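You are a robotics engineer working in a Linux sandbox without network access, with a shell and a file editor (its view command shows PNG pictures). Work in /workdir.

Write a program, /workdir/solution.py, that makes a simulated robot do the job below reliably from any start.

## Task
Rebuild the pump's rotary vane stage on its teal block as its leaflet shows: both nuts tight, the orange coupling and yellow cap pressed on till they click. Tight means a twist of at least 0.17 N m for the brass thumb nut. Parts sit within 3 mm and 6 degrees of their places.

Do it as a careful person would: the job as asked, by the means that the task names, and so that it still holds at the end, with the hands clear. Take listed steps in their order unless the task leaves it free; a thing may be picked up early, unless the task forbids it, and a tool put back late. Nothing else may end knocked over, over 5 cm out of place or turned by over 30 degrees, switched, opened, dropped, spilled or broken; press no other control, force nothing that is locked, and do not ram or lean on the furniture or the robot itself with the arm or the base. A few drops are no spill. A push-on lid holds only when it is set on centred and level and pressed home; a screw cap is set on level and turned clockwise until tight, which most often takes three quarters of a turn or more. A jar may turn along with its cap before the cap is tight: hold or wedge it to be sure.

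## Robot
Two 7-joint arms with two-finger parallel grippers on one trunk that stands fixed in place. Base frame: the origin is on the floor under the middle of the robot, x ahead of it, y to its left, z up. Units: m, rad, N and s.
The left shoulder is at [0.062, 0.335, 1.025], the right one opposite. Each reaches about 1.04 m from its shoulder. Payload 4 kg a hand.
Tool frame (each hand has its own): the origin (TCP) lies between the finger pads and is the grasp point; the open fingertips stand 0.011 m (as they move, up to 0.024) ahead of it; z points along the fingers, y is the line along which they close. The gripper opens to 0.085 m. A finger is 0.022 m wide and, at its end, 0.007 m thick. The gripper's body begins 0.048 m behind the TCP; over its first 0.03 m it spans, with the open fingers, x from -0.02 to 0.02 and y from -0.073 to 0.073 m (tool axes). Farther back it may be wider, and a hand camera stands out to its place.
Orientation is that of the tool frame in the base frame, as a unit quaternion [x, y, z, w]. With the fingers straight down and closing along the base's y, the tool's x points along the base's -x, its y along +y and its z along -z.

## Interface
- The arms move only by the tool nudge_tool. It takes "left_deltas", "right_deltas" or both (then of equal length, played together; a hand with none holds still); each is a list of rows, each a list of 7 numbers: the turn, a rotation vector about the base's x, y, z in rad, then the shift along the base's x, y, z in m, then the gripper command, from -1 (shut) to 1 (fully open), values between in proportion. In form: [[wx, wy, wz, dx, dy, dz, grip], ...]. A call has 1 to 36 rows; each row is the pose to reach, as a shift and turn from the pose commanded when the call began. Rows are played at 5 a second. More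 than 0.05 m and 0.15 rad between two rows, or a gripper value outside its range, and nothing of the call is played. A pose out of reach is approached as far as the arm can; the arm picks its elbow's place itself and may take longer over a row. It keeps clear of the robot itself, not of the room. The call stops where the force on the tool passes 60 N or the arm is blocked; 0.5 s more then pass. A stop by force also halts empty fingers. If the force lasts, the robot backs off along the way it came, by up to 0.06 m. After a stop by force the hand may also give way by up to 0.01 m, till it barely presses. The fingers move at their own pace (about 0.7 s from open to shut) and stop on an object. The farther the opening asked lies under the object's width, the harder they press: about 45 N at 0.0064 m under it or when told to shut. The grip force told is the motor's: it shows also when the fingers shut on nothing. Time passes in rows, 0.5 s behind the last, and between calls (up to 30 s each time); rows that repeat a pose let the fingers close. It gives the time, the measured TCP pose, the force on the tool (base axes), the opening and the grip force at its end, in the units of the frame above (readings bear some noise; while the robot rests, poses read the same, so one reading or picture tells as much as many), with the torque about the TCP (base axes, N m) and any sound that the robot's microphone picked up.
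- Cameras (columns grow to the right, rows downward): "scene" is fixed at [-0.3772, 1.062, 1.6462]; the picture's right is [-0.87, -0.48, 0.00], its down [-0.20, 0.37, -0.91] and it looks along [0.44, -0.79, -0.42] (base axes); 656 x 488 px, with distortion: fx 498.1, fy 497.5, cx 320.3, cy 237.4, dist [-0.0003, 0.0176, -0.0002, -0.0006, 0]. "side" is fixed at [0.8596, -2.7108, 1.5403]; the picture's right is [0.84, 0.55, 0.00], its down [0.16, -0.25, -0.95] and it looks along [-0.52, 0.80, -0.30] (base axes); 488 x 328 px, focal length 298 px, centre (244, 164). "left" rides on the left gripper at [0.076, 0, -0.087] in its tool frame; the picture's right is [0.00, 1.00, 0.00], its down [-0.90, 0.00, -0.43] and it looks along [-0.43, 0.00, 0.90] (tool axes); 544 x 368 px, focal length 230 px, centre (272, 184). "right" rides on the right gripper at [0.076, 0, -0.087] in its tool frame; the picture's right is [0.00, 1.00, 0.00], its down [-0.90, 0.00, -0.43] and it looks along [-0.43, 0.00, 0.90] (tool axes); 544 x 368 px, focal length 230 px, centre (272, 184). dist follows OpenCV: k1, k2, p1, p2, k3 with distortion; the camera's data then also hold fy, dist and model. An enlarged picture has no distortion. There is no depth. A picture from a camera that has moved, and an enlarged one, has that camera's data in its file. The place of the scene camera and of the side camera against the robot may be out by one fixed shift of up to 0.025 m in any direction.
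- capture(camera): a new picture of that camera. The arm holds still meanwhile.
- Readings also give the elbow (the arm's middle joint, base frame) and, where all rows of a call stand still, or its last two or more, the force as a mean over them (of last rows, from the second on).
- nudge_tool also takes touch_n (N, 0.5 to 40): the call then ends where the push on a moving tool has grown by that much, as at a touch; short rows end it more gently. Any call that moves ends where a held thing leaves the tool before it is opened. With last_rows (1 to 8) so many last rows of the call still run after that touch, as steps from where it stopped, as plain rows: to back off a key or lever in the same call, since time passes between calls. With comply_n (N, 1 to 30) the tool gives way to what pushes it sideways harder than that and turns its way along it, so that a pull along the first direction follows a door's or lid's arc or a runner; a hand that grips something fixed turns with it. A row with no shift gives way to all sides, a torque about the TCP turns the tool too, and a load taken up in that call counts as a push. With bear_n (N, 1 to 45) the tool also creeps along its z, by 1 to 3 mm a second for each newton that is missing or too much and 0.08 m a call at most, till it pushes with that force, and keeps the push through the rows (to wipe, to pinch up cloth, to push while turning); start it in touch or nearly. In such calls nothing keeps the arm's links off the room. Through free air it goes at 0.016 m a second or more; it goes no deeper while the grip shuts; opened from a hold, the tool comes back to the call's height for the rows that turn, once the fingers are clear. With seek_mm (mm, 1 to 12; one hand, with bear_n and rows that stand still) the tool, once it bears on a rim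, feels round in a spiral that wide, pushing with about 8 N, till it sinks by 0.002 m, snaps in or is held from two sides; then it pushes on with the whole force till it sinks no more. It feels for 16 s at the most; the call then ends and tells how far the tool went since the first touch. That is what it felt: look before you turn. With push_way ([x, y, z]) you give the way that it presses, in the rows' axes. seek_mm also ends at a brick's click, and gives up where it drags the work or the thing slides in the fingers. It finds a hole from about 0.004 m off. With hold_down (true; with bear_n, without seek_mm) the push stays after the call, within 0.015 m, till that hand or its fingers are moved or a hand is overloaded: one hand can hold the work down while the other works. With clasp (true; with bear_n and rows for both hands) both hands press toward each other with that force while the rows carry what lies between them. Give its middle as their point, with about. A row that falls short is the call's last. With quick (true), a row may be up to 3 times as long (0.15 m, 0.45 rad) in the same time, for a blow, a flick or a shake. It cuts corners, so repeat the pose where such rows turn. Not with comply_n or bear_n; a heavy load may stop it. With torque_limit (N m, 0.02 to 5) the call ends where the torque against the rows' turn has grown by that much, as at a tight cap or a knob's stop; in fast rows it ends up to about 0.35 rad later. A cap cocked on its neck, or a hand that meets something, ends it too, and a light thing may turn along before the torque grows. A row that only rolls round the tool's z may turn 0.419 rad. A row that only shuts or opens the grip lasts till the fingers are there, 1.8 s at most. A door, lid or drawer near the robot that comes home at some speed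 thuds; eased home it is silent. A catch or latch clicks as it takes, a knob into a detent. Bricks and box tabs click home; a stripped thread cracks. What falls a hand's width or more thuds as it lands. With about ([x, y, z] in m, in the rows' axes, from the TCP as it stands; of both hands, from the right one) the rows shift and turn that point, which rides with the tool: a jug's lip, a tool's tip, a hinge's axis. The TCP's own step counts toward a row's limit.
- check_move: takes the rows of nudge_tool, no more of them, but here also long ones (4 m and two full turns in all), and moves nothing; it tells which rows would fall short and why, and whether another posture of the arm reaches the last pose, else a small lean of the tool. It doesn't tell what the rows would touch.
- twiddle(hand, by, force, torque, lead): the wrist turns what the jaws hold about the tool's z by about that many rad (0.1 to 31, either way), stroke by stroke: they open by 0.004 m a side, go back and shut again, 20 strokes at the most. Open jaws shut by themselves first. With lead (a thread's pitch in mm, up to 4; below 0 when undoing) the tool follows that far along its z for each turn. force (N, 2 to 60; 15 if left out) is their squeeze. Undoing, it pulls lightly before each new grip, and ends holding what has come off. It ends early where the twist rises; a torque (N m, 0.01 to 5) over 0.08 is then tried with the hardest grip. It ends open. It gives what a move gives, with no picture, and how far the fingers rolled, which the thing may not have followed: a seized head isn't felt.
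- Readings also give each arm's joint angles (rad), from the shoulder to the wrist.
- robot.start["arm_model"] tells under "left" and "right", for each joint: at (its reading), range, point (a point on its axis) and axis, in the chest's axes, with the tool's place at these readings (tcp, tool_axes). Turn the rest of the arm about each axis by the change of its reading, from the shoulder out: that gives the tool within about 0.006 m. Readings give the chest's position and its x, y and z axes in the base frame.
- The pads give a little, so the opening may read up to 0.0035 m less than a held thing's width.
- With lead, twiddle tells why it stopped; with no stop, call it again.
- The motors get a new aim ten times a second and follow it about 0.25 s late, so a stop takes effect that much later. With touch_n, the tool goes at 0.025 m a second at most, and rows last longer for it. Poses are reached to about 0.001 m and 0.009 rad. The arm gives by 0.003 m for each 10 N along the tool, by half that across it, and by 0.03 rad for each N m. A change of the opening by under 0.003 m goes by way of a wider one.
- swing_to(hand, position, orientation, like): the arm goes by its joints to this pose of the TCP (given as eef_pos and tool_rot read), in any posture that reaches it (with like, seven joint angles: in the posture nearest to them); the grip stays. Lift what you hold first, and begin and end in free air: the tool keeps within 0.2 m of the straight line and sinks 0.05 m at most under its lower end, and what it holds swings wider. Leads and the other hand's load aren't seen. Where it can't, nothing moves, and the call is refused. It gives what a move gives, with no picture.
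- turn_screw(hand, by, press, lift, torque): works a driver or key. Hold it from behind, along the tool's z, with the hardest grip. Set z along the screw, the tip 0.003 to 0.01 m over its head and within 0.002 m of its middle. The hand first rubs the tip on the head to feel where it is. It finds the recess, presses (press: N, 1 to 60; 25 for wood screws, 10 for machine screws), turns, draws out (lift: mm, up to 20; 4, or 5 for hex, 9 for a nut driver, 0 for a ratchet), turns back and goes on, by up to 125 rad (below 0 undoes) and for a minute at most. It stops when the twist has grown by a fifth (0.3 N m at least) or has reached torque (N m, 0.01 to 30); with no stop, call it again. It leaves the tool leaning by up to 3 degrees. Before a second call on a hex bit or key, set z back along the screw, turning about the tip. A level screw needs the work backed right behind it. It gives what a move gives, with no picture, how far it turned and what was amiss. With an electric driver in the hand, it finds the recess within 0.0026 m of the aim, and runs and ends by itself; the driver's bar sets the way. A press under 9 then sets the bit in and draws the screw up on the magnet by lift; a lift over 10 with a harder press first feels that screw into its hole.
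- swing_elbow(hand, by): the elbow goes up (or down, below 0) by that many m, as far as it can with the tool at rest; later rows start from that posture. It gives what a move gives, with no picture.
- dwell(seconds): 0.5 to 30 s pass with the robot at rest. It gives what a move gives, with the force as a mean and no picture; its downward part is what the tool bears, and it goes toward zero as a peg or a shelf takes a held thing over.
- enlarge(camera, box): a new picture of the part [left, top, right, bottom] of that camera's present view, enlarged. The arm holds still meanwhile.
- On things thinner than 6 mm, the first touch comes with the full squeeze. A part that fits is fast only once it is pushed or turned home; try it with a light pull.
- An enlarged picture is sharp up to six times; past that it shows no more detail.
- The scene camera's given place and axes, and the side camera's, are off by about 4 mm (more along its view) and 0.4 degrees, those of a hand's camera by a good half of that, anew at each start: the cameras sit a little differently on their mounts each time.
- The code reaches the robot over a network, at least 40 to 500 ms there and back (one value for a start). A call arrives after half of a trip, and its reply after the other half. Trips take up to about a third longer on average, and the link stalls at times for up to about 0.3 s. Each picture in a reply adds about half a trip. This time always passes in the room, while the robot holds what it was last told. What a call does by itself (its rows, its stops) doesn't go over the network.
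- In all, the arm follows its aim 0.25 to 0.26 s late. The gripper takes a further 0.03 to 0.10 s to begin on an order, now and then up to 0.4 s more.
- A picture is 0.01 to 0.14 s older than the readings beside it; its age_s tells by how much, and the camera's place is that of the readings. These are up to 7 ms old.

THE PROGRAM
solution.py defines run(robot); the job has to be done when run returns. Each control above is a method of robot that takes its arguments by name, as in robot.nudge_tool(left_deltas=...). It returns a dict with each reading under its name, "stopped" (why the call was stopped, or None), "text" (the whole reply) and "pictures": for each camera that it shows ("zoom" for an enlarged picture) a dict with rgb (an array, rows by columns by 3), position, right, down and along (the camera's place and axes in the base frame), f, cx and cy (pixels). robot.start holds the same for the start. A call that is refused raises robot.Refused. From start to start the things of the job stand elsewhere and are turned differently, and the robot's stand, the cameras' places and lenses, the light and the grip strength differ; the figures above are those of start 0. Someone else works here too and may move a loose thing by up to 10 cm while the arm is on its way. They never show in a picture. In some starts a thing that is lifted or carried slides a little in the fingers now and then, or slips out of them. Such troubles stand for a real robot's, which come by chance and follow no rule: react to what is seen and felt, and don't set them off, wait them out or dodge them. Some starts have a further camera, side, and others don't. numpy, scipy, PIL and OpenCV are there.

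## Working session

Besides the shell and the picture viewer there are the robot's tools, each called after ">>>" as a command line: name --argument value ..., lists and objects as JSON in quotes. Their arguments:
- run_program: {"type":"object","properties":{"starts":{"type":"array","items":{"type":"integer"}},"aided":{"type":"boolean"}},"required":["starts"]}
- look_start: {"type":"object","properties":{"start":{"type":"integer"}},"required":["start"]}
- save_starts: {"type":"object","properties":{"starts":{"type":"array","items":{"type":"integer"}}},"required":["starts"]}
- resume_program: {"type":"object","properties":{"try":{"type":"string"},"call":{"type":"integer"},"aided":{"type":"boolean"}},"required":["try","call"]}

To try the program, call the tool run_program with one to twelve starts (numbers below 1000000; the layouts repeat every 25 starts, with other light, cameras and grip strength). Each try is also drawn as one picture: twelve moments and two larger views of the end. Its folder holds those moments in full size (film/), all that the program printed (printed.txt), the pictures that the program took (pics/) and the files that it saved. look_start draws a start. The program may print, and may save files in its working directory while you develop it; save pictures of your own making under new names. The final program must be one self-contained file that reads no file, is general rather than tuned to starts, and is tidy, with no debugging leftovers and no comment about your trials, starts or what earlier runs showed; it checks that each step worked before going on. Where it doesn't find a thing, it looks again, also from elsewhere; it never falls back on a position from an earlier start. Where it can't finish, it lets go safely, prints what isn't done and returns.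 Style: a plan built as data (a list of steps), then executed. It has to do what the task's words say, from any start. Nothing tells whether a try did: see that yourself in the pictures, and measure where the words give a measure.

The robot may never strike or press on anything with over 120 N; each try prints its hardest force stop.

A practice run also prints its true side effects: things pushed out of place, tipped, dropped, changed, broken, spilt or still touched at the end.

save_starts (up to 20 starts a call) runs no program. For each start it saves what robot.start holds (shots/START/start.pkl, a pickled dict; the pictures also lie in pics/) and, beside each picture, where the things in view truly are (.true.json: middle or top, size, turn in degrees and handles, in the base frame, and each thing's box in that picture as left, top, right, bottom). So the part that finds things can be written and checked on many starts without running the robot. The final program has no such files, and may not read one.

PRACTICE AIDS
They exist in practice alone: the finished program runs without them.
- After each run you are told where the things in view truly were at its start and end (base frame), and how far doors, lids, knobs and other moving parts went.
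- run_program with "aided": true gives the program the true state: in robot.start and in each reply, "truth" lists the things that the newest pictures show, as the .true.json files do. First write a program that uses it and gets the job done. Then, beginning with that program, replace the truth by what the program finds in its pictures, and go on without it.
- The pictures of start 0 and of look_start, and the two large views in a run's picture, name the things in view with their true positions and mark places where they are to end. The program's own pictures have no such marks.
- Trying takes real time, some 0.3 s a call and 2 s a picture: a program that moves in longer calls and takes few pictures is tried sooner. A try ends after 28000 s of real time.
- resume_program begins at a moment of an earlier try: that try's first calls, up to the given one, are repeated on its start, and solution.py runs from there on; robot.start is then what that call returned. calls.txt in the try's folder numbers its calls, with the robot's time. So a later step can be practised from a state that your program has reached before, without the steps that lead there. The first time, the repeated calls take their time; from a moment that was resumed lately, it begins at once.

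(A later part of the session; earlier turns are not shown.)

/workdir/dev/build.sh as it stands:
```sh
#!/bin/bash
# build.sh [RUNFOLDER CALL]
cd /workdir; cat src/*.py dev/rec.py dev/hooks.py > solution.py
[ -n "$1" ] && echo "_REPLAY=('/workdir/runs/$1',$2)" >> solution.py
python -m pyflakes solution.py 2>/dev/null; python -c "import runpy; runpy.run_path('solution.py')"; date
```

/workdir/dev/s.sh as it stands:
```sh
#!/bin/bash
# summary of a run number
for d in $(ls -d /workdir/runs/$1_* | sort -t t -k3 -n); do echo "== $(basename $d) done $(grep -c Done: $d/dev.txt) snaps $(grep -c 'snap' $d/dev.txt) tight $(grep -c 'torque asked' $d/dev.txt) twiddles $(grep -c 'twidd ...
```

>>> run_program --starts '[12,13,14,15,17,19,20,22]'

```text
start 12: the program ran to its end; ended at 84 s after 55 calls; force stops 0; side effects: none; picture: runs/038_start12/film.png
truly, at the start (base frame, m): pump block middle [0.488, -0.244, 0.775], turned -89.0 degrees; pump stator middle [0.513, -0.044, 0.754], turned -50.0 degrees; slotted rotor middle [0.62, -0.408, 0.782], turned -75.0 degrees; pump vane middle [0.524, -0.433, 0.771], turned -75.0 degrees; pump vane middle [0.569, -0.421, 0.771], turned -75.0 degrees; stator cover middle [0.375, -0.061, 0.75], turned 116.0 degrees; inlet strainer middle [0.276, -0.3, 0.752], turned 119.0 degrees; exhaust poppet middle [0.476, -0.445, 0.757], turned -75.0 degrees; brass thumb nut middle [0.586, -0.165, 0.748], turned -35.0 degrees; brass thumb nut middle [0.355, -0.245, 0.748], turned -158.0 degrees; exhaust cap middle [0.382, -0.175, 0.755], turned 132.0 degrees; funnel cup middle [0.45, -0.535, 0.774], turned -90.0 degrees; rubber bung middle [0.42, -0.625, 0.751], turned -90.0 degrees; side-arm flask middle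 [0.541, -0.603, 0.792], turned 60.0 degrees; funnel lid middle [0.345, -0.59, 0.753], turned -90.0 degrees; flask weight ring middle [0.47, -0.74, 0.753], turned -90.0 degrees
truly, at the end (base frame, m): pump block middle [0.488, -0.244, 0.775], turned -89.0 degrees; pump stator middle [0.405, -0.372, 0.754], turned -30.0 degrees; slotted rotor middle [0.62, -0.408, 0.782], turned -75.0 degrees; pump vane middle [0.524, -0.433, 0.771], turned -75.0 degrees; pump vane middle [0.569, -0.421, 0.771], turned -75.0 degrees; stator cover middle [0.375, -0.061, 0.75], turned 116.0 degrees; inlet strainer middle [0.276, -0.3, 0.752], turned 119.0 degrees; exhaust poppet middle [0.476, -0.445, 0.757], turned -75.0 degrees; brass thumb nut middle [0.586, -0.165, 0.748], turned -35.0 degrees; brass thumb nut middle [0.355, -0.245, 0.748], turned -158.0 degrees; drive coupling middle [0.286, -0.23, 0.75], turned 18.0 degrees; exhaust cap middle [0.382, -0.175, 0.755], turned 132.0 degrees; funnel cup middle [0.45, -0.535, 0.774], turned -90.0 degrees; funnel lid middle [0.345, -0.59, 0.753], turned -90.0 degrees; rubber bung middle [0.42, -0.625, 0.751], turned -90.0 degrees; side-arm flask middle [0.541, -0.603, 0.792], turned 60.0 degrees

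start 13: the program ran to its end; ended at 116 s after 69 calls; force stops 0; side effects: none; picture: runs/038_start13/film.png
truly, at the start (base frame, m): pump block middle [0.582, 0.205, 0.775], turned -93.0 degrees; pump stator middle [0.503, 0.397, 0.754], turned 109.0 degrees; slotted rotor middle [0.736, 0.135, 0.782], turned -46.0 degrees; stator cover middle [0.34, 0.226, 0.75], turned -16.0 degrees; inlet strainer middle [0.481, 0.076, 0.752], turned 29.0 degrees; exhaust poppet middle [0.629, 0.031, 0.757], turned -46.0 degrees; brass thumb nut middle [0.525, 0.047, 0.748], turned -92.0 degrees; brass thumb nut middle [0.817, 0.015, 0.748], turned 31.0 degrees; drive coupling middle [0.421, 0.278, 0.75], turned -146.0 degrees; exhaust cap middle [0.44, 0.112, 0.755], turned -117.0 degrees; rotary vane stage leaflet middle [0.752, 0.42, 0.873], turned -49.0 degrees; rotor stand middle [0.682, 0.083, 0.753], turned -46.0 degrees; funnel lid middle [0.732, -0.173, 0.753], turned -45.0 degrees
truly, at the end (base frame, m): pump block middle [0.582, 0.205, 0.775], turned -93.0 degrees; pump stator middle [0.481, 0.21, 0.754], turned 120.0 degrees; slotted rotor middle [0.736, 0.135, 0.782], turned -46.0 degrees; pump vane middle [0.665, 0.065, 0.771], turned -46.0 degrees; pump vane middle [0.698, 0.098, 0.771], turned -46.0 degrees; stator cover middle [0.34, 0.226, 0.75], turned -16.0 degrees; inlet strainer middle [0.481, 0.076, 0.752], turned 29.0 degrees; exhaust poppet middle [0.629, 0.031, 0.757], turned -46.0 degrees; brass thumb nut middle [0.525, 0.047, 0.748], turned -92.0 degrees; brass thumb nut middle [0.817, 0.015, 0.748], turned 31.0 degrees; drive coupling middle [0.421, 0.278, 0.75], turned -146.0 degrees; exhaust cap middle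 [0.44, 0.112, 0.755], turned -117.0 degrees; door lever middle [0.538, 0.907, 1.021], turned to -0.0 degrees (shut 0.0, open 40.0)
truly, parts that move: door lever turns from 0 (shut) to 40 (open) degrees: -0 at the start, -0 to -0 on the way, -0 at the end

start 14: the program ran to its end; ended at 94 s after 59 calls; force stops 0; side effects: none; picture: runs/038_start14/film.png
truly, at the start (base frame, m): pump block middle [0.59, -0.216, 0.775], turned 87.0 degrees; pump stator middle [0.633, -0.022, 0.754], turned -5.0 degrees; slotted rotor middle [0.659, -0.444, 0.782], turned -93.0 degrees; pump vane middle [0.561, -0.44, 0.771], turned -93.0 degrees; pump vane middle [0.608, -0.442, 0.771], turned -93.0 degrees; stator cover middle [0.406, -0.177, 0.75], turned 166.0 degrees; inlet strainer middle [0.34, -0.276, 0.752], turned -165.0 degrees; exhaust poppet middle [0.512, -0.437, 0.757], turned -93.0 degrees; brass thumb nut middle [0.49, -0.303, 0.748], turned 109.0 degrees; brass thumb nut middle [0.676, -0.215, 0.748], turned 27.0 degrees; drive coupling middle [0.424, -0.348, 0.75], turned -113.0 degrees; exhaust cap middle [0.663, -0.362, 0.755], turned -83.0 degrees; funnel cup middle [0.5, -0.535, 0.774], turned -90.0 degrees; rubber bung middle [0.47, -0.625, 0.751], turned -90.0 degrees; funnel lid middle [0.395, -0.59, 0.753], turned -90.0 degrees; side-arm flask middle [0.591, -0.603, 0.792], turned 60.0 degrees
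truly, at the end (base frame, m): pump block middle [0.59, -0.216, 0.775], turned 87.0 degrees; pump stator middle [0.421, -0.287, 0.754], turned 30.0 degrees; slotted rotor middle [0.659, -0.444, 0.782], turned -93.0 degrees; pump vane middle [0.561, -0.44, 0.771], turned -93.0 degrees; pump vane middle [0.608, -0.442, 0.771], turned -93.0 degrees; stator cover middle [0.406, -0.177, 0.75], turned 166.0 degrees; inlet strainer middle [0.34, -0.276, 0.752], turned -165.0 degrees; exhaust poppet middle [0.512, -0.437, 0.757], turned -93.0 degrees; brass thumb nut middle [0.49, -0.303, 0.748], turned 109.0 degrees; brass thumb nut middle [0.676, -0.215, 0.748], turned 27.0 degrees; drive coupling middle [0.424, -0.348, 0.75], turned -113.0 degrees; exhaust cap middle [0.663, -0.362, 0.755], turned -83.0 degrees; funnel lid middle [0.395, -0.59, 0.753], turned -90.0 degrees; funnel cup middle [0.5, -0.535, 0.774], turned -90.0 degrees; rubber bung middle [0.47, -0.625, 0.751], turned -90.0 degrees; side-arm flask middle [0.591, -0.603, 0.792], turned 60.0 degrees

start 15: the program ran to its end; ended at 222 s after 131 calls; force stops 0; side effects: none; picture: runs/038_start15/film.png
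truly, at the start (base frame, m): pump block middle [0.554, 0.109, 0.775], turned 20.0 degrees; pump stator middle [0.487, 0.262, 0.754], turned 64.0 degrees; slotted rotor middle [0.781, -0.04, 0.782], turned -42.0 degrees; pump vane middle [0.715, -0.114, 0.771], turned -42.0 degrees; pump vane middle [0.746, -0.079, 0.771], turned -42.0 degrees; stator cover middle [0.409, 0.011, 0.75], turned -42.0 degrees; inlet strainer middle [0.608, -0.252, 0.752], turned 24.0 degrees; exhaust poppet middle [0.683, -0.151, 0.757], turned -42.0 degrees; brass thumb nut middle [0.756, 0.02, 0.748], turned -61.0 degrees; brass thumb nut middle [0.408, 0.174, 0.748], turned 167.0 degrees; drive coupling middle [0.656, -0.065, 0.75], turned 13.0 degrees; exhaust cap middle [0.53, -0.102, 0.755], turned -26.0 degrees; funnel lid middle [0.732, -0.315, 0.753], turned -45.0 degrees; funnel cup middle [0.767, -0.202, 0.774], turned -45.0 degrees; rotor stand middle [0.732, -0.095, 0.753], turned -42.0 degrees; rubber bung middle [0.81, -0.286, 0.751], turned -45.0 degrees
truly, at the end (base frame, m): pump block middle [0.554, 0.109, 0.775], turned 20.0 degrees; pump stator middle [0.554, 0.109, 0.778], turned 20.0 degrees; slotted rotor middle [0.585, 0.001, 0.776], turned -60.0 degrees; stator cover middle [0.409, 0.011, 0.75], turned -42.0 degrees; inlet strainer middle [0.608, -0.252, 0.752], turned 24.0 degrees; exhaust poppet middle [0.683, -0.151, 0.757], turned -42.0 degrees; brass thumb nut middle [0.756, 0.02, 0.748], turned -61.0 degrees; brass thumb nut middle [0.408, 0.174, 0.748], turned 167.0 degrees; drive coupling middle [0.656, -0.065, 0.75], turned 13.0 degrees; exhaust cap middle [0.53, -0.102, 0.755], turned -26.0 degrees; door lever middle [0.538, 0.766, 1.021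], turned to -0.0 degrees (shut 0.0, open 40.0); door middle [0.334, 0.97, 0.999], turned to 0.0 degrees (shut 0.0, open 100.0)
truly, parts that move: door lever turns from 0 (shut) to 40 (open) degrees: -0 at the start, -0 to -0 on the way, -0 at the end; door turns from 0 (shut) to 100 (open) degrees: 0 at the start, 0 to 0 on the way, 0 at the end

start 17: the program ran to its end; ended at 131 s after 73 calls; force stops 0; side effects: none; picture: runs/038_start17/film.png
truly, at the start (base frame, m): pump block middle [0.497, -0.254, 0.775], turned -97.0 degrees; pump stator middle [0.615, -0.228, 0.754], turned 99.0 degrees; slotted rotor middle [0.63, -0.453, 0.782], turned -74.0 degrees; pump vane middle [0.534, -0.48, 0.771], turned -74.0 degrees; pump vane middle [0.58, -0.467, 0.771], turned -74.0 degrees; stator cover middle [0.572, -0.06, 0.75], turned -151.0 degrees; inlet strainer middle [0.371, -0.459, 0.752], turned -66.0 degrees; exhaust poppet middle [0.487, -0.493, 0.757], turned -74.0 degrees; brass thumb nut middle [0.369, -0.124, 0.748], turned 159.0 degrees; brass thumb nut middle [0.276, -0.266, 0.748], turned -111.0 degrees; drive coupling middle [0.279, -0.49, 0.75], turned -134.0 degrees; exhaust cap middle [0.371, -0.208, 0.755], turned -101.0 degrees; funnel lid middle [0.345, -0.64, 0.753], turned -90.0 degrees; rubber bung middle [0.42, -0.675, 0.751], turned -90.0 degrees; funnel cup middle [0.45, -0.585, 0.774], turned -90.0 degrees
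truly, at the end (base frame, m): pump block middle [0.497, -0.254, 0.775], turned -97.0 degrees; pump stator middle [0.466, -0.09, 0.754], turned -120.0 degrees; slotted rotor middle [0.63, -0.453, 0.782], turned -74.0 degrees; pump vane middle [0.534, -0.48, 0.771], turned -74.0 degrees; pump vane middle [0.58, -0.467, 0.771], turned -74.0 degrees; stator cover middle [0.572, -0.06, 0.75], turned -151.0 degrees; inlet strainer middle [0.371, -0.459, 0.752], turned -66.0 degrees; exhaust poppet middle [0.487, -0.493, 0.757], turned -74.0 degrees; brass thumb nut middle [0.369, -0.124, 0.748], turned 159.0 degrees; brass thumb nut middle [0.276, -0.266, 0.748], turned -111.0 degrees; drive coupling middle [0.279, -0.49, 0.75], turned -134.0 degrees; exhaust cap middle [0.371, -0.208, 0.755], turned -101.0 degrees; funnel cup middle [0.45, -0.585, 0.774], turned -90.0 degrees; funnel lid middle [0.345, -0.64, 0.753], turned -90.0 degrees; rubber bung middle [0.42, -0.675, 0.751], turned -90.0 degrees; side-arm flask middle [0.541, -0.653, 0.792], turned 60.0 degrees

start 19: the program ran to its end; ended at 160 s after 85 calls; force stops 0; side effects: none; picture: runs/038_start19/film.png
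truly, at the start (base frame, m): pump block middle [0.475, -0.258, 0.775], turned -93.0 degrees; pump stator middle [0.511, -0.049, 0.754], turned -92.0 degrees; slotted rotor middle [0.523, -0.462, 0.782], turned -94.0 degrees; pump vane middle [0.424, -0.456, 0.771], turned -94.0 degrees; pump vane middle [0.471, -0.458, 0.771], turned -94.0 degrees; stator cover middle [0.358, -0.082, 0.75], turned -104.0 degrees; inlet strainer middle [0.361, 0.023, 0.752], turned 75.0 degrees; exhaust poppet middle [0.375, -0.452, 0.757], turned -94.0 degrees; brass thumb nut middle [0.339, -0.195, 0.748], turned -27.0 degrees; brass thumb nut middle [0.617, -0.345, 0.748], turned 155.0 degrees; drive coupling middle [0.597, -0.111, 0.75], turned -25.0 degrees; exhaust cap middle [0.349, -0.324, 0.755], turned -97.0 degrees; funnel cup middle [0.45, -0.535, 0.774], turned -90.0 degrees; side-arm flask middle [0.541, -0.603, 0.792], turned 60.0 degrees; rotor stand middle [0.449, -0.457, 0.753], turned -94.0 degrees; rubber bung middle [0.42, -0.625, 0.751], turned -90.0 degrees
truly, at the end (base frame, m): pump block middle [0.475, -0.258, 0.775], turned -93.0 degrees; pump stator middle [0.54, -0.061, 0.754], turned -150.0 degrees; slotted rotor middle [0.523, -0.462, 0.782], turned -94.0 degrees; pump vane middle [0.424, -0.456, 0.771], turned -94.0 degrees; pump vane middle [0.471, -0.458, 0.771], turned -94.0 degrees; stator cover middle [0.358, -0.082, 0.75], turned -104.0 degrees; inlet strainer middle [0.361, 0.023, 0.752], turned 75.0 degrees; exhaust poppet middle [0.375, -0.452, 0.757], turned -94.0 degrees; brass thumb nut middle [0.339, -0.195, 0.748], turned -27.0 degrees; brass thumb nut middle [0.617, -0.345, 0.748], turned 155.0 degrees; drive coupling middle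 [0.597, -0.111, 0.75], turned -25.0 degrees; exhaust cap middle [0.349, -0.324, 0.755], turned -97.0 degrees; funnel cup middle [0.45, -0.535, 0.774], turned -90.0 degrees; funnel lid middle [0.345, -0.59, 0.753], turned -90.0 degrees; rubber bung middle [0.42, -0.625, 0.751], turned -90.0 degrees; rotor stand middle [0.449, -0.457, 0.753], turned -94.0 degrees

start 20: the program ran to its end; ended at 201 s after 117 calls; force stops 0; side effects: none; picture: runs/038_start20/film.png
truly, at the start (base frame, m): pump block middle [0.578, 0.095, 0.775], turned -43.0 degrees; pump stator middle [0.524, 0.31, 0.754], turned -27.0 degrees; slotted rotor middle [0.766, 0.018, 0.782], turned -36.0 degrees; pump vane middle [0.708, -0.063, 0.771], turned -36.0 degrees; pump vane middle [0.736, -0.024, 0.771], turned -36.0 degrees; stator cover middle [0.329, 0.109, 0.75], turned -12.0 degrees; inlet strainer middle [0.6, 0.219, 0.752], turned -63.0 degrees; exhaust poppet middle [0.679, -0.102, 0.757], turned -36.0 degrees; brass thumb nut middle [0.476, 0.007, 0.748], turned 4.0 degrees; brass thumb nut middle [0.551, 0.009, 0.748], turned 152.0 degrees; drive coupling middle [0.67, 0.199, 0.75], turned 101.0 degrees; exhaust cap middle [0.42, 0.06, 0.755], turned -122.0 degrees; rotary vane stage leaflet middle [0.798, 0.316, 0.873], turned -48.0 degrees; funnel lid middle [0.732, -0.244, 0.753], turned -45.0 degrees; rotor stand middle [0.723, -0.042, 0.753], turned -36.0 degrees; funnel cup middle [0.767, -0.131, 0.774], turned -45.0 degrees
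truly, at the end (base frame, m): pump block middle [0.578, 0.095, 0.775], turned -43.0 degrees; pump stator middle [0.578, 0.095, 0.778], turned -43.0 degrees; slotted rotor middle [0.585, -0.045, 0.776], turned -60.0 degrees; stator cover middle [0.329, 0.109, 0.75], turned -12.0 degrees; inlet strainer middle [0.6, 0.219, 0.752], turned -63.0 degrees; exhaust poppet middle [0.679, -0.102, 0.757], turned -36.0 degrees; brass thumb nut middle [0.476, 0.007, 0.748], turned 4.0 degrees; brass thumb nut middle [0.551, 0.009, 0.748], turned 152.0 degrees; drive coupling middle [0.67, 0.199, 0.75], turned 101.0 degrees; exhaust cap middle [0.42, 0.06, 0.755], turned -122.0 degrees; door lever middle [0.538, 0.837, 1.021], turned to -0.0 degrees (shut 0.0, open 40.0)
truly, parts that move: door lever turns from 0 (shut) to 40 (open) degrees: -0 at the start, -0 to -0 on the way, -0 at the end

start 22: the program ran to its end; ended at 110 s after 68 calls; force stops 0; side effects: none; picture: runs/038_start22/film.png
truly, at the start (base frame, m): pump block middle [0.644, -0.01, 0.775], turned -44.0 degrees; pump stator middle [0.642, 0.186, 0.754], turned -47.0 degrees; slotted rotor middle [0.848, -0.079, 0.782], turned -55.0 degrees; pump vane middle [0.767, -0.136, 0.771], turned -55.0 degrees; pump vane middle [0.805, -0.109, 0.771], turned -55.0 degrees; stator cover middle [0.417, 0.017, 0.75], turned -110.0 degrees; inlet strainer middle [0.496, 0.223, 0.752], turned 132.0 degrees; exhaust poppet middle [0.727, -0.164, 0.757], turned -55.0 degrees; brass thumb nut middle [0.497, 0.144, 0.748], turned 176.0 degrees; brass thumb nut middle [0.657, -0.187, 0.748], turned 121.0 degrees; drive coupling middle [0.631, -0.115, 0.75], turned -31.0 degrees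; exhaust cap middle [0.489, -0.08, 0.755], turned 116.0 degrees; rotary vane stage leaflet middle [0.84, 0.285, 0.873], turned -43.0 degrees
truly, at the end (base frame, m): pump block middle [0.644, -0.01, 0.775], turned -44.0 degrees; pump stator middle [0.571, 0.164, 0.754], turned -30.0 degrees; slotted rotor middle [0.848, -0.079, 0.782], turned -55.0 degrees; pump vane middle [0.767, -0.136, 0.771], turned -55.0 degrees; pump vane middle [0.805, -0.109, 0.771], turned -55.0 degrees; stator cover middle [0.417, 0.017, 0.75], turned -110.0 degrees; inlet strainer middle [0.496, 0.223, 0.752], turned 132.0 degrees; exhaust poppet middle [0.727, -0.164, 0.757], turned -55.0 degrees; brass thumb nut middle [0.497, 0.144, 0.748], turned 176.0 degrees; brass thumb nut middle [0.657, -0.187, 0.748], turned 121.0 degrees; drive coupling middle [0.631, -0.115, 0.75], turned -31.0 degrees; exhaust cap middle [0.489, -0.08, 0.755], turned 116.0 degrees
```

```bash
cd /workdir; ls runs | tail -1; dev/s.sh $(ls runs | tail -1 | cut -c1-3)
```

```text
038_start22
== 038_start12 done 0 snaps 0 tight 0 twiddles 0 seeks 0 [55 t84] END cpu 17.10200
[46 t62] Gave up: UnboundLocalError("cannot access local variable 'load' where it is not associated with a value")
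[46 t62] Not done: stator over the studs; rotor into the stator; first vane into its slot; second vane into its slot; cover on, red dot to red dot; fi
[46 t62] Traceback (most recent call last):
 File "solution.py", line 2000, in run
 fitter.perform(remaining[0])
 ~~~~~~~~~~~~~~^^^^^^^^^^^^^^
 File "solution.py", line 2131, in <lambda>
 Fitter.perform=lambda s,st: _perf(s,st) if not _RESUME or any(st is x for x in PLAN[_RESUME[1]:_RESUME[2]]) else None
 ~~~~~^^^^^^
 File "solution.py", line 1953, in perform
 self.insert(arm, step)
 ~~~~~~~~~~~^^^^^^^^^^^
 File "solution.py", line 1859, in insert
 goal, short = self.line_up(arm, step)
 ~~~~~~~~~~~~^^^^^^^^^^^
 File "solution.py", line 1842, in line_up
 bench.go_over(arm, raised(goal @ inverse(arm.hold), entry + 0.02))
 ~~~~~~~~~~~~~^^^^^^^^^^^^^^^^^^^^^^^^^^^^^^^^^^^^^^^^^^^^^^^^^^^^^
 File "solution.py", line 1071, in go_over
 arm.travel(arm.drawn_in(raised(goal, max(0, height - goal[2, 3]))), height, 0.03 if arm.load else 0.04)
 ~~~~~~~~~~^^^^^^^^^^^^^^^^^^^^^^^^^^^^^^^^^^^^^^^^^^^^^^^^^^^^^^^^^^^^^^^^^^^^^^^^^^^^^^^^^^^^^^^^^^^^^
 File "solution.py", line 945, in travel
 self.follow(rows[first:first + 22], first + 22 >= len(rows))
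 ~~~~~~~~~~~^^^^^^^^^^^^^^^^^^^^^^^^^^^^^^^^^^^^^^^^^^^^^^^^^
 File "solution.py", line 905, in follow
 if not self.play(poses, free):
 ~~~~~~~~~^^^^^^^^^^^^^
 File "solution.py", line 2095, in _dplay
 if _RNG[0].random()<_DROP or load.kind in _ALWAYS:
 ^^^^
UnboundLocalError: cannot access local variable 'load' where it is not associated with a value

[54 t80] SETDOWN stator [405. -375. 739.45] yaw 150.0 tilt 0.0
== 038_start13 done 0 snaps 0 tight 0 twiddles 0 seeks 0 [69 t116] END cpu 29.5958
[60 t91] Gave up: UnboundLocalError("cannot access local variable 'load' where it is not associated with a value")
[60 t91] Not done: stator over the studs; rotor into the stator; first vane into its slot; second vane into its slot; cover on, red dot to red dot; fi
[60 t91] Traceback (most recent call last):
 File "solution.py", line 2000, in run
 fitter.perform(remaining[0])
 ~~~~~~~~~~~~~~^^^^^^^^^^^^^^
 File "solution.py", line 2131, in <lambda>
 Fitter.perform=lambda s,st: _perf(s,st) if not _RESUME or any(st is x for x in PLAN[_RESUME[1]:_RESUME[2]]) else None
 ~~~~~^^^^^^
 File "solution.py", line 1953, in perform
 self.insert(arm, step)
 ~~~~~~~~~~~^^^^^^^^^^^
 File "solution.py", line 1859, in insert
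 goal, short = self.line_up(arm, step)
 ~~~~~~~~~~~~^^^^^^^^^^^
 File "solution.py", line 1842, in line_up
 bench.go_over(arm, raised(goal @ inverse(arm.hold), entry + 0.02))
 ~~~~~~~~~~~~~^^^^^^^^^^^^^^^^^^^^^^^^^^^^^^^^^^^^^^^^^^^^^^^^^^^^^
 File "solution.py", line 1071, in go_over
 arm.travel(arm.drawn_in(raised(goal, max(0, height - goal[2, 3]))), height, 0.03 if arm.load else 0.04)
 ~~~~~~~~~~^^^^^^^^^^^^^^^^^^^^^^^^^^^^^^^^^^^^^^^^^^^^^^^^^^^^^^^^^^^^^^^^^^^^^^^^^^^^^^^^^^^^^^^^^^^^^
 File "solution.py", line 945, in travel
 self.follow(rows[first:first + 22], first + 22 >= len(rows))
 ~~~~~~~~~~~^^^^^^^^^^^^^^^^^^^^^^^^^^^^^^^^^^^^^^^^^^^^^^^^^
 File "solution.py", line 905, in follow
 if not self.play(poses, free):
 ~~~~~~~~~^^^^^^^^^^^^^
 File "solution.py", line 2095, in _dplay
 if _RNG[0].random()<_DROP or load.kind in _ALWAYS:
 ^^^^
UnboundLocalError: cannot access local variable 'load' where it is not associated with a value

[68 t110] SETDOWN stator [480. 210. 739.6] yaw 120.0 tilt 0.0
== 038_start14 done 0 snaps 0 tight 0 twiddles 0 seeks 0 [59 t94] END cpu 17.39176
[50 t70] Gave up: UnboundLocalError("cannot access local variable 'load' where it is not associated with a value")
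[50 t70] Not done: stator over the studs; rotor into the stator; first vane into its slot; second vane into its slot; cover on, red dot to red dot; fi
[50 t70] Traceback (most recent call last):
 File "solution.py", line 2000, in run
 fitter.perform(remaining[0])
 ~~~~~~~~~~~~~~^^^^^^^^^^^^^^
 File "solution.py", line 2131, in <lambda>
 Fitter.perform=lambda s,st: _perf(s,st) if not _RESUME or any(st is x for x in PLAN[_RESUME[1]:_RESUME[2]]) else None
 ~~~~~^^^^^^
 File "solution.py", line 1953, in perform
 self.insert(arm, step)
 ~~~~~~~~~~~^^^^^^^^^^^
 File "solution.py", line 1859, in insert
 goal, short = self.line_up(arm, step)
 ~~~~~~~~~~~~^^^^^^^^^^^
 File "solution.py", line 1842, in line_up
 bench.go_over(arm, raised(goal @ inverse(arm.hold), entry + 0.02))
 ~~~~~~~~~~~~~^^^^^^^^^^^^^^^^^^^^^^^^^^^^^^^^^^^^^^^^^^^^^^^^^^^^^
 File "solution.py", line 1071, in go_over
 arm.travel(arm.drawn_in(raised(goal, max(0, height - goal[2, 3]))), height, 0.03 if arm.load else 0.04)
 ~~~~~~~~~~^^^^^^^^^^^^^^^^^^^^^^^^^^^^^^^^^^^^^^^^^^^^^^^^^^^^^^^^^^^^^^^^^^^^^^^^^^^^^^^^^^^^^^^^^^^^^
 File "solution.py", line 945, in travel
 self.follow(rows[first:first + 22], first + 22 >= len(rows))
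 ~~~~~~~~~~~^^^^^^^^^^^^^^^^^^^^^^^^^^^^^^^^^^^^^^^^^^^^^^^^^
 File "solution.py", line 905, in follow
 if not self.play(poses, free):
 ~~~~~~~~~^^^^^^^^^^^^^
 File "solution.py", line 2095, in _dplay
 if _RNG[0].random()<_DROP or load.kind in _ALWAYS:
 ^^^^
UnboundLocalError: cannot access local variable 'load' where it is not associated with a value

[58 t89] SETDOWN stator [420. -285. 740.07] yaw -150.0 tilt 0.0
== 038_start15 done 1 snaps 0 tight 0 twiddles 0 seeks 0 [131 t222] END cpu 55.234
[68 t108] the stator DRILL dropped in row 15 of 18 at [487.12 261.67 897.94]
[89 t140] EXAMINE stator [473.45 266.65 740.64] yaw 66.5 tilt 0.0
[121 t196] Gave up: UnboundLocalError("cannot access local variable 'load' where it is not associated with a value")
[121 t196] Not done: rotor into the stator; first vane into its slot; second vane into its slot; cover on, red dot to red dot; first nut on and tight;
[121 t196] Traceback (most recent call last):
 File "solution.py", line 2000, in run
 fitter.perform(remaining[0])
 ~~~~~~~~~~~~~~^^^^^^^^^^^^^^
 File "solution.py", line 2131, in <lambda>
 Fitter.perform=lambda s,st: _perf(s,st) if not _RESUME or any(st is x for x in PLAN[_RESUME[1]:_RESUME[2]]) else None
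 ~~~~~^^^^^^
 File "solution.py", line 1953, in perform
 self.insert(arm, step)
 ~~~~~~~~~~~^^^^^^^^^^^
 File "solution.py", line 1859, in insert
 goal, short = self.line_up(arm, step)
 ~~~~~~~~~~~~^^^^^^^^^^^
 File "solution.py", line 1842, in line_up
 bench.go_over(arm, raised(goal @ inverse(arm.hold), entry + 0.02))
 ~~~~~~~~~~~~~^^^^^^^^^^^^^^^^^^^^^^^^^^^^^^^^^^^^^^^^^^^^^^^^^^^^^
 File "solution.py", line 1071, in go_over
 arm.travel(arm.drawn_in(raised(goal, max(0, height - goal[2, 3]))), height, 0.03 if arm.load else 0.04)
 ~~~~~~~~~~^^^^^^^^^^^^^^^^^^^^^^^^^^^^^^^^^^^^^^^^^^^^^^^^^^^^^^^^^^^^^^^^^^^^^^^^^^^^^^^^^^^^^^^^^^^^^
 File "solution.py", line 945, in travel
 self.follow(rows[first:first + 22], first + 22 >= len(rows))
 ~~~~~~~~~~~^^^^^^^^^^^^^^^^^^^^^^^^^^^^^^^^^^^^^^^^^^^^^^^^^
 File "solution.py", line 905, in follow
 if not self.play(poses, free):
 ~~~~~~~~~^^^^^^^^^^^^^
 File "solution.py", line 2095, in _dplay
 if _RNG[0].random()<_DROP or load.kind in _ALWAYS:
 ^^^^
UnboundLocalError: cannot access local variable 'load' where it is not associated with a value

[129 t216] SETDOWN rotor [585. 0. 740.64] yaw 120.0 tilt 0.0
== 038_start17 done 0 snaps 0 tight 0 twiddles 0 seeks 0 [73 t131] END cpu 21.0360
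[62 t98] Gave up: UnboundLocalError("cannot access local variable 'load' where it is not associated with a value")
[62 t98] Not done: stator over the studs; rotor into the stator; first vane into its slot; second vane into its slot; cover on, red dot to red dot; fi
[62 t98] Traceback (most recent call last):
 File "solution.py", line 2000, in run
 fitter.perform(remaining[0])
 ~~~~~~~~~~~~~~^^^^^^^^^^^^^^
 File "solution.py", line 2131, in <lambda>
 Fitter.perform=lambda s,st: _perf(s,st) if not _RESUME or any(st is x for x in PLAN[_RESUME[1]:_RESUME[2]]) else None
 ~~~~~^^^^^^
 File "solution.py", line 1953, in perform
 self.insert(arm, step)
 ~~~~~~~~~~~^^^^^^^^^^^
 File "solution.py", line 1859, in insert
 goal, short = self.line_up(arm, step)
 ~~~~~~~~~~~~^^^^^^^^^^^
 File "solution.py", line 1842, in line_up
 bench.go_over(arm, raised(goal @ inverse(arm.hold), entry + 0.02))
 ~~~~~~~~~~~~~^^^^^^^^^^^^^^^^^^^^^^^^^^^^^^^^^^^^^^^^^^^^^^^^^^^^^
 File "solution.py", line 1071, in go_over
 arm.travel(arm.drawn_in(raised(goal, max(0, height - goal[2, 3]))), height, 0.03 if arm.load else 0.04)
 ~~~~~~~~~~^^^^^^^^^^^^^^^^^^^^^^^^^^^^^^^^^^^^^^^^^^^^^^^^^^^^^^^^^^^^^^^^^^^^^^^^^^^^^^^^^^^^^^^^^^^^^
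 File "solution.py", line 945, in travel
 self.follow(rows[first:first + 22], first + 22 >= len(rows))
 ~~~~~~~~~~~^^^^^^^^^^^^^^^^^^^^^^^^^^^^^^^^^^^^^^^^^^^^^^^^^
 File "solution.py", line 905, in follow
 if not self.play(poses, free):
 ~~~~~~~~~^^^^^^^^^^^^^
 File "solution.py", line 2095, in _dplay
 if _RNG[0].random()<_DROP or load.kind in _ALWAYS:
 ^^^^
UnboundLocalError: cannot access local variable 'load' where it is not associated with a value

[71 t122] SETDOWN stator [465. -90. 741.29] yaw -120.0 tilt 0.0
== 038_start19 done 0 snaps 0 tight 0 twiddles 0 seeks 0 [85 t160] END cpu 49.2631
[50 t77] the stator does not show where it was
[67 t109] EXAMINE stator [436.65 -52.71 741.07] yaw 81.4 tilt 0.0
[76 t135] Gave up: UnboundLocalError("cannot access local variable 'load' where it is not associated with a value")
[76 t135] Not done: stator over the studs; rotor into the stator; first vane into its slot; second vane into its slot; cover on, red dot to red dot; f
[76 t135] Traceback (most recent call last):
 File "solution.py", line 2000, in run
 fitter.perform(remaining[0])
 ~~~~~~~~~~~~~~^^^^^^^^^^^^^^
 File "solution.py", line 2131, in <lambda>
 Fitter.perform=lambda s,st: _perf(s,st) if not _RESUME or any(st is x for x in PLAN[_RESUME[1]:_RESUME[2]]) else None
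 ~~~~~^^^^^^
 File "solution.py", line 1953, in perform
 self.insert(arm, step)
 ~~~~~~~~~~~^^^^^^^^^^^
 File "solution.py", line 1859, in insert
 goal, short = self.line_up(arm, step)
 ~~~~~~~~~~~~^^^^^^^^^^^
 File "solution.py", line 1842, in line_up
 bench.go_over(arm, raised(goal @ inverse(arm.hold), entry + 0.02))
 ~~~~~~~~~~~~~^^^^^^^^^^^^^^^^^^^^^^^^^^^^^^^^^^^^^^^^^^^^^^^^^^^^^
 File "solution.py", line 1071, in go_over
 arm.travel(arm.drawn_in(raised(goal, max(0, height - goal[2, 3]))), height, 0.03 if arm.load else 0.04)
 ~~~~~~~~~~^^^^^^^^^^^^^^^^^^^^^^^^^^^^^^^^^^^^^^^^^^^^^^^^^^^^^^^^^^^^^^^^^^^^^^^^^^^^^^^^^^^^^^^^^^^^^
 File "solution.py", line 945, in travel
 self.follow(rows[first:first + 22], first + 22 >= len(rows))
 ~~~~~~~~~~~^^^^^^^^^^^^^^^^^^^^^^^^^^^^^^^^^^^^^^^^^^^^^^^^^
 File "solution.py", line 905, in follow
 if not self.play(poses, free):
 ~~~~~~~~~^^^^^^^^^^^^^
 File "solution.py", line 2095, in _dplay
 if _RNG[0].random()<_DROP or load.kind in _ALWAYS:
 ^^^^
UnboundLocalError: cannot access local variable 'load' where it is not associated with a value

[84 t154] SETDOWN stator [540. -60. 741.07] yaw 30.0 tilt 0.0
== 038_start20 done 1 snaps 0 tight 0 twiddles 0 seeks 0 [117 t201] END cpu 55.621
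[59 t91] the stator DRILL dropped in row 7 of 16 at [534.23 269.86 864.82]
[75 t120] EXAMINE stator [523.36 306.65 739.67] yaw 153.0 tilt 0.0
[107 t174] Gave up: UnboundLocalError("cannot access local variable 'load' where it is not associated with a value")
[107 t174] Not done: rotor into the stator; first vane into its slot; second vane into its slot; cover on, red dot to red dot; first nut on and tight;
[107 t174] Traceback (most recent call last):
 File "solution.py", line 2000, in run
 fitter.perform(remaining[0])
 ~~~~~~~~~~~~~~^^^^^^^^^^^^^^
 File "solution.py", line 2131, in <lambda>
 Fitter.perform=lambda s,st: _perf(s,st) if not _RESUME or any(st is x for x in PLAN[_RESUME[1]:_RESUME[2]]) else None
 ~~~~~^^^^^^
 File "solution.py", line 1953, in perform
 self.insert(arm, step)
 ~~~~~~~~~~~^^^^^^^^^^^
 File "solution.py", line 1859, in insert
 goal, short = self.line_up(arm, step)
 ~~~~~~~~~~~~^^^^^^^^^^^
 File "solution.py", line 1842, in line_up
 bench.go_over(arm, raised(goal @ inverse(arm.hold), entry + 0.02))
 ~~~~~~~~~~~~~^^^^^^^^^^^^^^^^^^^^^^^^^^^^^^^^^^^^^^^^^^^^^^^^^^^^^
 File "solution.py", line 1071, in go_over
 arm.travel(arm.drawn_in(raised(goal, max(0, height - goal[2, 3]))), height, 0.03 if arm.load else 0.04)
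 ~~~~~~~~~~^^^^^^^^^^^^^^^^^^^^^^^^^^^^^^^^^^^^^^^^^^^^^^^^^^^^^^^^^^^^^^^^^^^^^^^^^^^^^^^^^^^^^^^^^^^^^
 File "solution.py", line 945, in travel
 self.follow(rows[first:first + 22], first + 22 >= len(rows))
 ~~~~~~~~~~~^^^^^^^^^^^^^^^^^^^^^^^^^^^^^^^^^^^^^^^^^^^^^^^^^
 File "solution.py", line 905, in follow
 if not self.play(poses, free):
 ~~~~~~~~~^^^^^^^^^^^^^
 File "solution.py", line 2095, in _dplay
 if _RNG[0].random()<_DROP or load.kind in _ALWAYS:
 ^^^^
UnboundLocalError: cannot access local variable 'load' where it is not associated with a value

[115 t195] SETDOWN rotor [585. -45. 739.67] yaw 120.0 tilt 0.0
== 038_start22 done 0 snaps 0 tight 0 twiddles 0 seeks 0 [68 t110] END cpu 23.0143
[59 t86] Gave up: UnboundLocalError("cannot access local variable 'load' where it is not associated with a value")
[59 t86] Not done: stator over the studs; rotor into the stator; first vane into its slot; second vane into its slot; cover on, red dot to red dot; fi
[59 t86] Traceback (most recent call last):
 File "solution.py", line 2000, in run
 fitter.perform(remaining[0])
 ~~~~~~~~~~~~~~^^^^^^^^^^^^^^
 File "solution.py", line 2131, in <lambda>
 Fitter.perform=lambda s,st: _perf(s,st) if not _RESUME or any(st is x for x in PLAN[_RESUME[1]:_RESUME[2]]) else None
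 ~~~~~^^^^^^
 File "solution.py", line 1953, in perform
 self.insert(arm, step)
 ~~~~~~~~~~~^^^^^^^^^^^
 File "solution.py", line 1859, in insert
 goal, short = self.line_up(arm, step)
 ~~~~~~~~~~~~^^^^^^^^^^^
 File "solution.py", line 1842, in line_up
 bench.go_over(arm, raised(goal @ inverse(arm.hold), entry + 0.02))
 ~~~~~~~~~~~~~^^^^^^^^^^^^^^^^^^^^^^^^^^^^^^^^^^^^^^^^^^^^^^^^^^^^^
 File "solution.py", line 1071, in go_over
 arm.travel(arm.drawn_in(raised(goal, max(0, height - goal[2, 3]))), height, 0.03 if arm.load else 0.04)
 ~~~~~~~~~~^^^^^^^^^^^^^^^^^^^^^^^^^^^^^^^^^^^^^^^^^^^^^^^^^^^^^^^^^^^^^^^^^^^^^^^^^^^^^^^^^^^^^^^^^^^^^
 File "solution.py", line 945, in travel
 self.follow(rows[first:first + 22], first + 22 >= len(rows))
 ~~~~~~~~~~~^^^^^^^^^^^^^^^^^^^^^^^^^^^^^^^^^^^^^^^^^^^^^^^^^
 File "solution.py", line 905, in follow
 if not self.play(poses, free):
 ~~~~~~~~~^^^^^^^^^^^^^
 File "solution.py", line 2095, in _dplay
 if _RNG[0].random()<_DROP or load.kind in _ALWAYS:
 ^^^^
UnboundLocalError: cannot access local variable 'load' where it is not associated with a value

[67 t105] SETDOWN stator [570. 165. 740.46] yaw 150.0 tilt 0.0
```

```bash
cd /workdir; sed -i 's/or load.kind in _ALWAYS/or arm.load.kind in _ALWAYS/' dev/hooks.py; sed -i 's/\$d\/dev.txt | sed/$d\/dev.txt | grep "^\\[" | sed/' dev/s.sh; rm -rf runs/038_*/log.pkl runs/038_*/snaps.pkl; dev/build.sh; echo "_FORCEWIPE=14.2; _DROP=0.1; _ALWAYS=(STRAINER,)" >> solution.py; grep -n "_ALWAYS" solution.py
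```

```text
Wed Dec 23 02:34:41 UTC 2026
2089:_ALWAYS=(); _DROP=0; _DONE=set(); _RNG=[]
2095:        if _RNG[0].random()<_DROP or arm.load.kind in _ALWAYS:
2143:_FORCEWIPE=14.2; _DROP=0.1; _ALWAYS=(STRAINER,)
```

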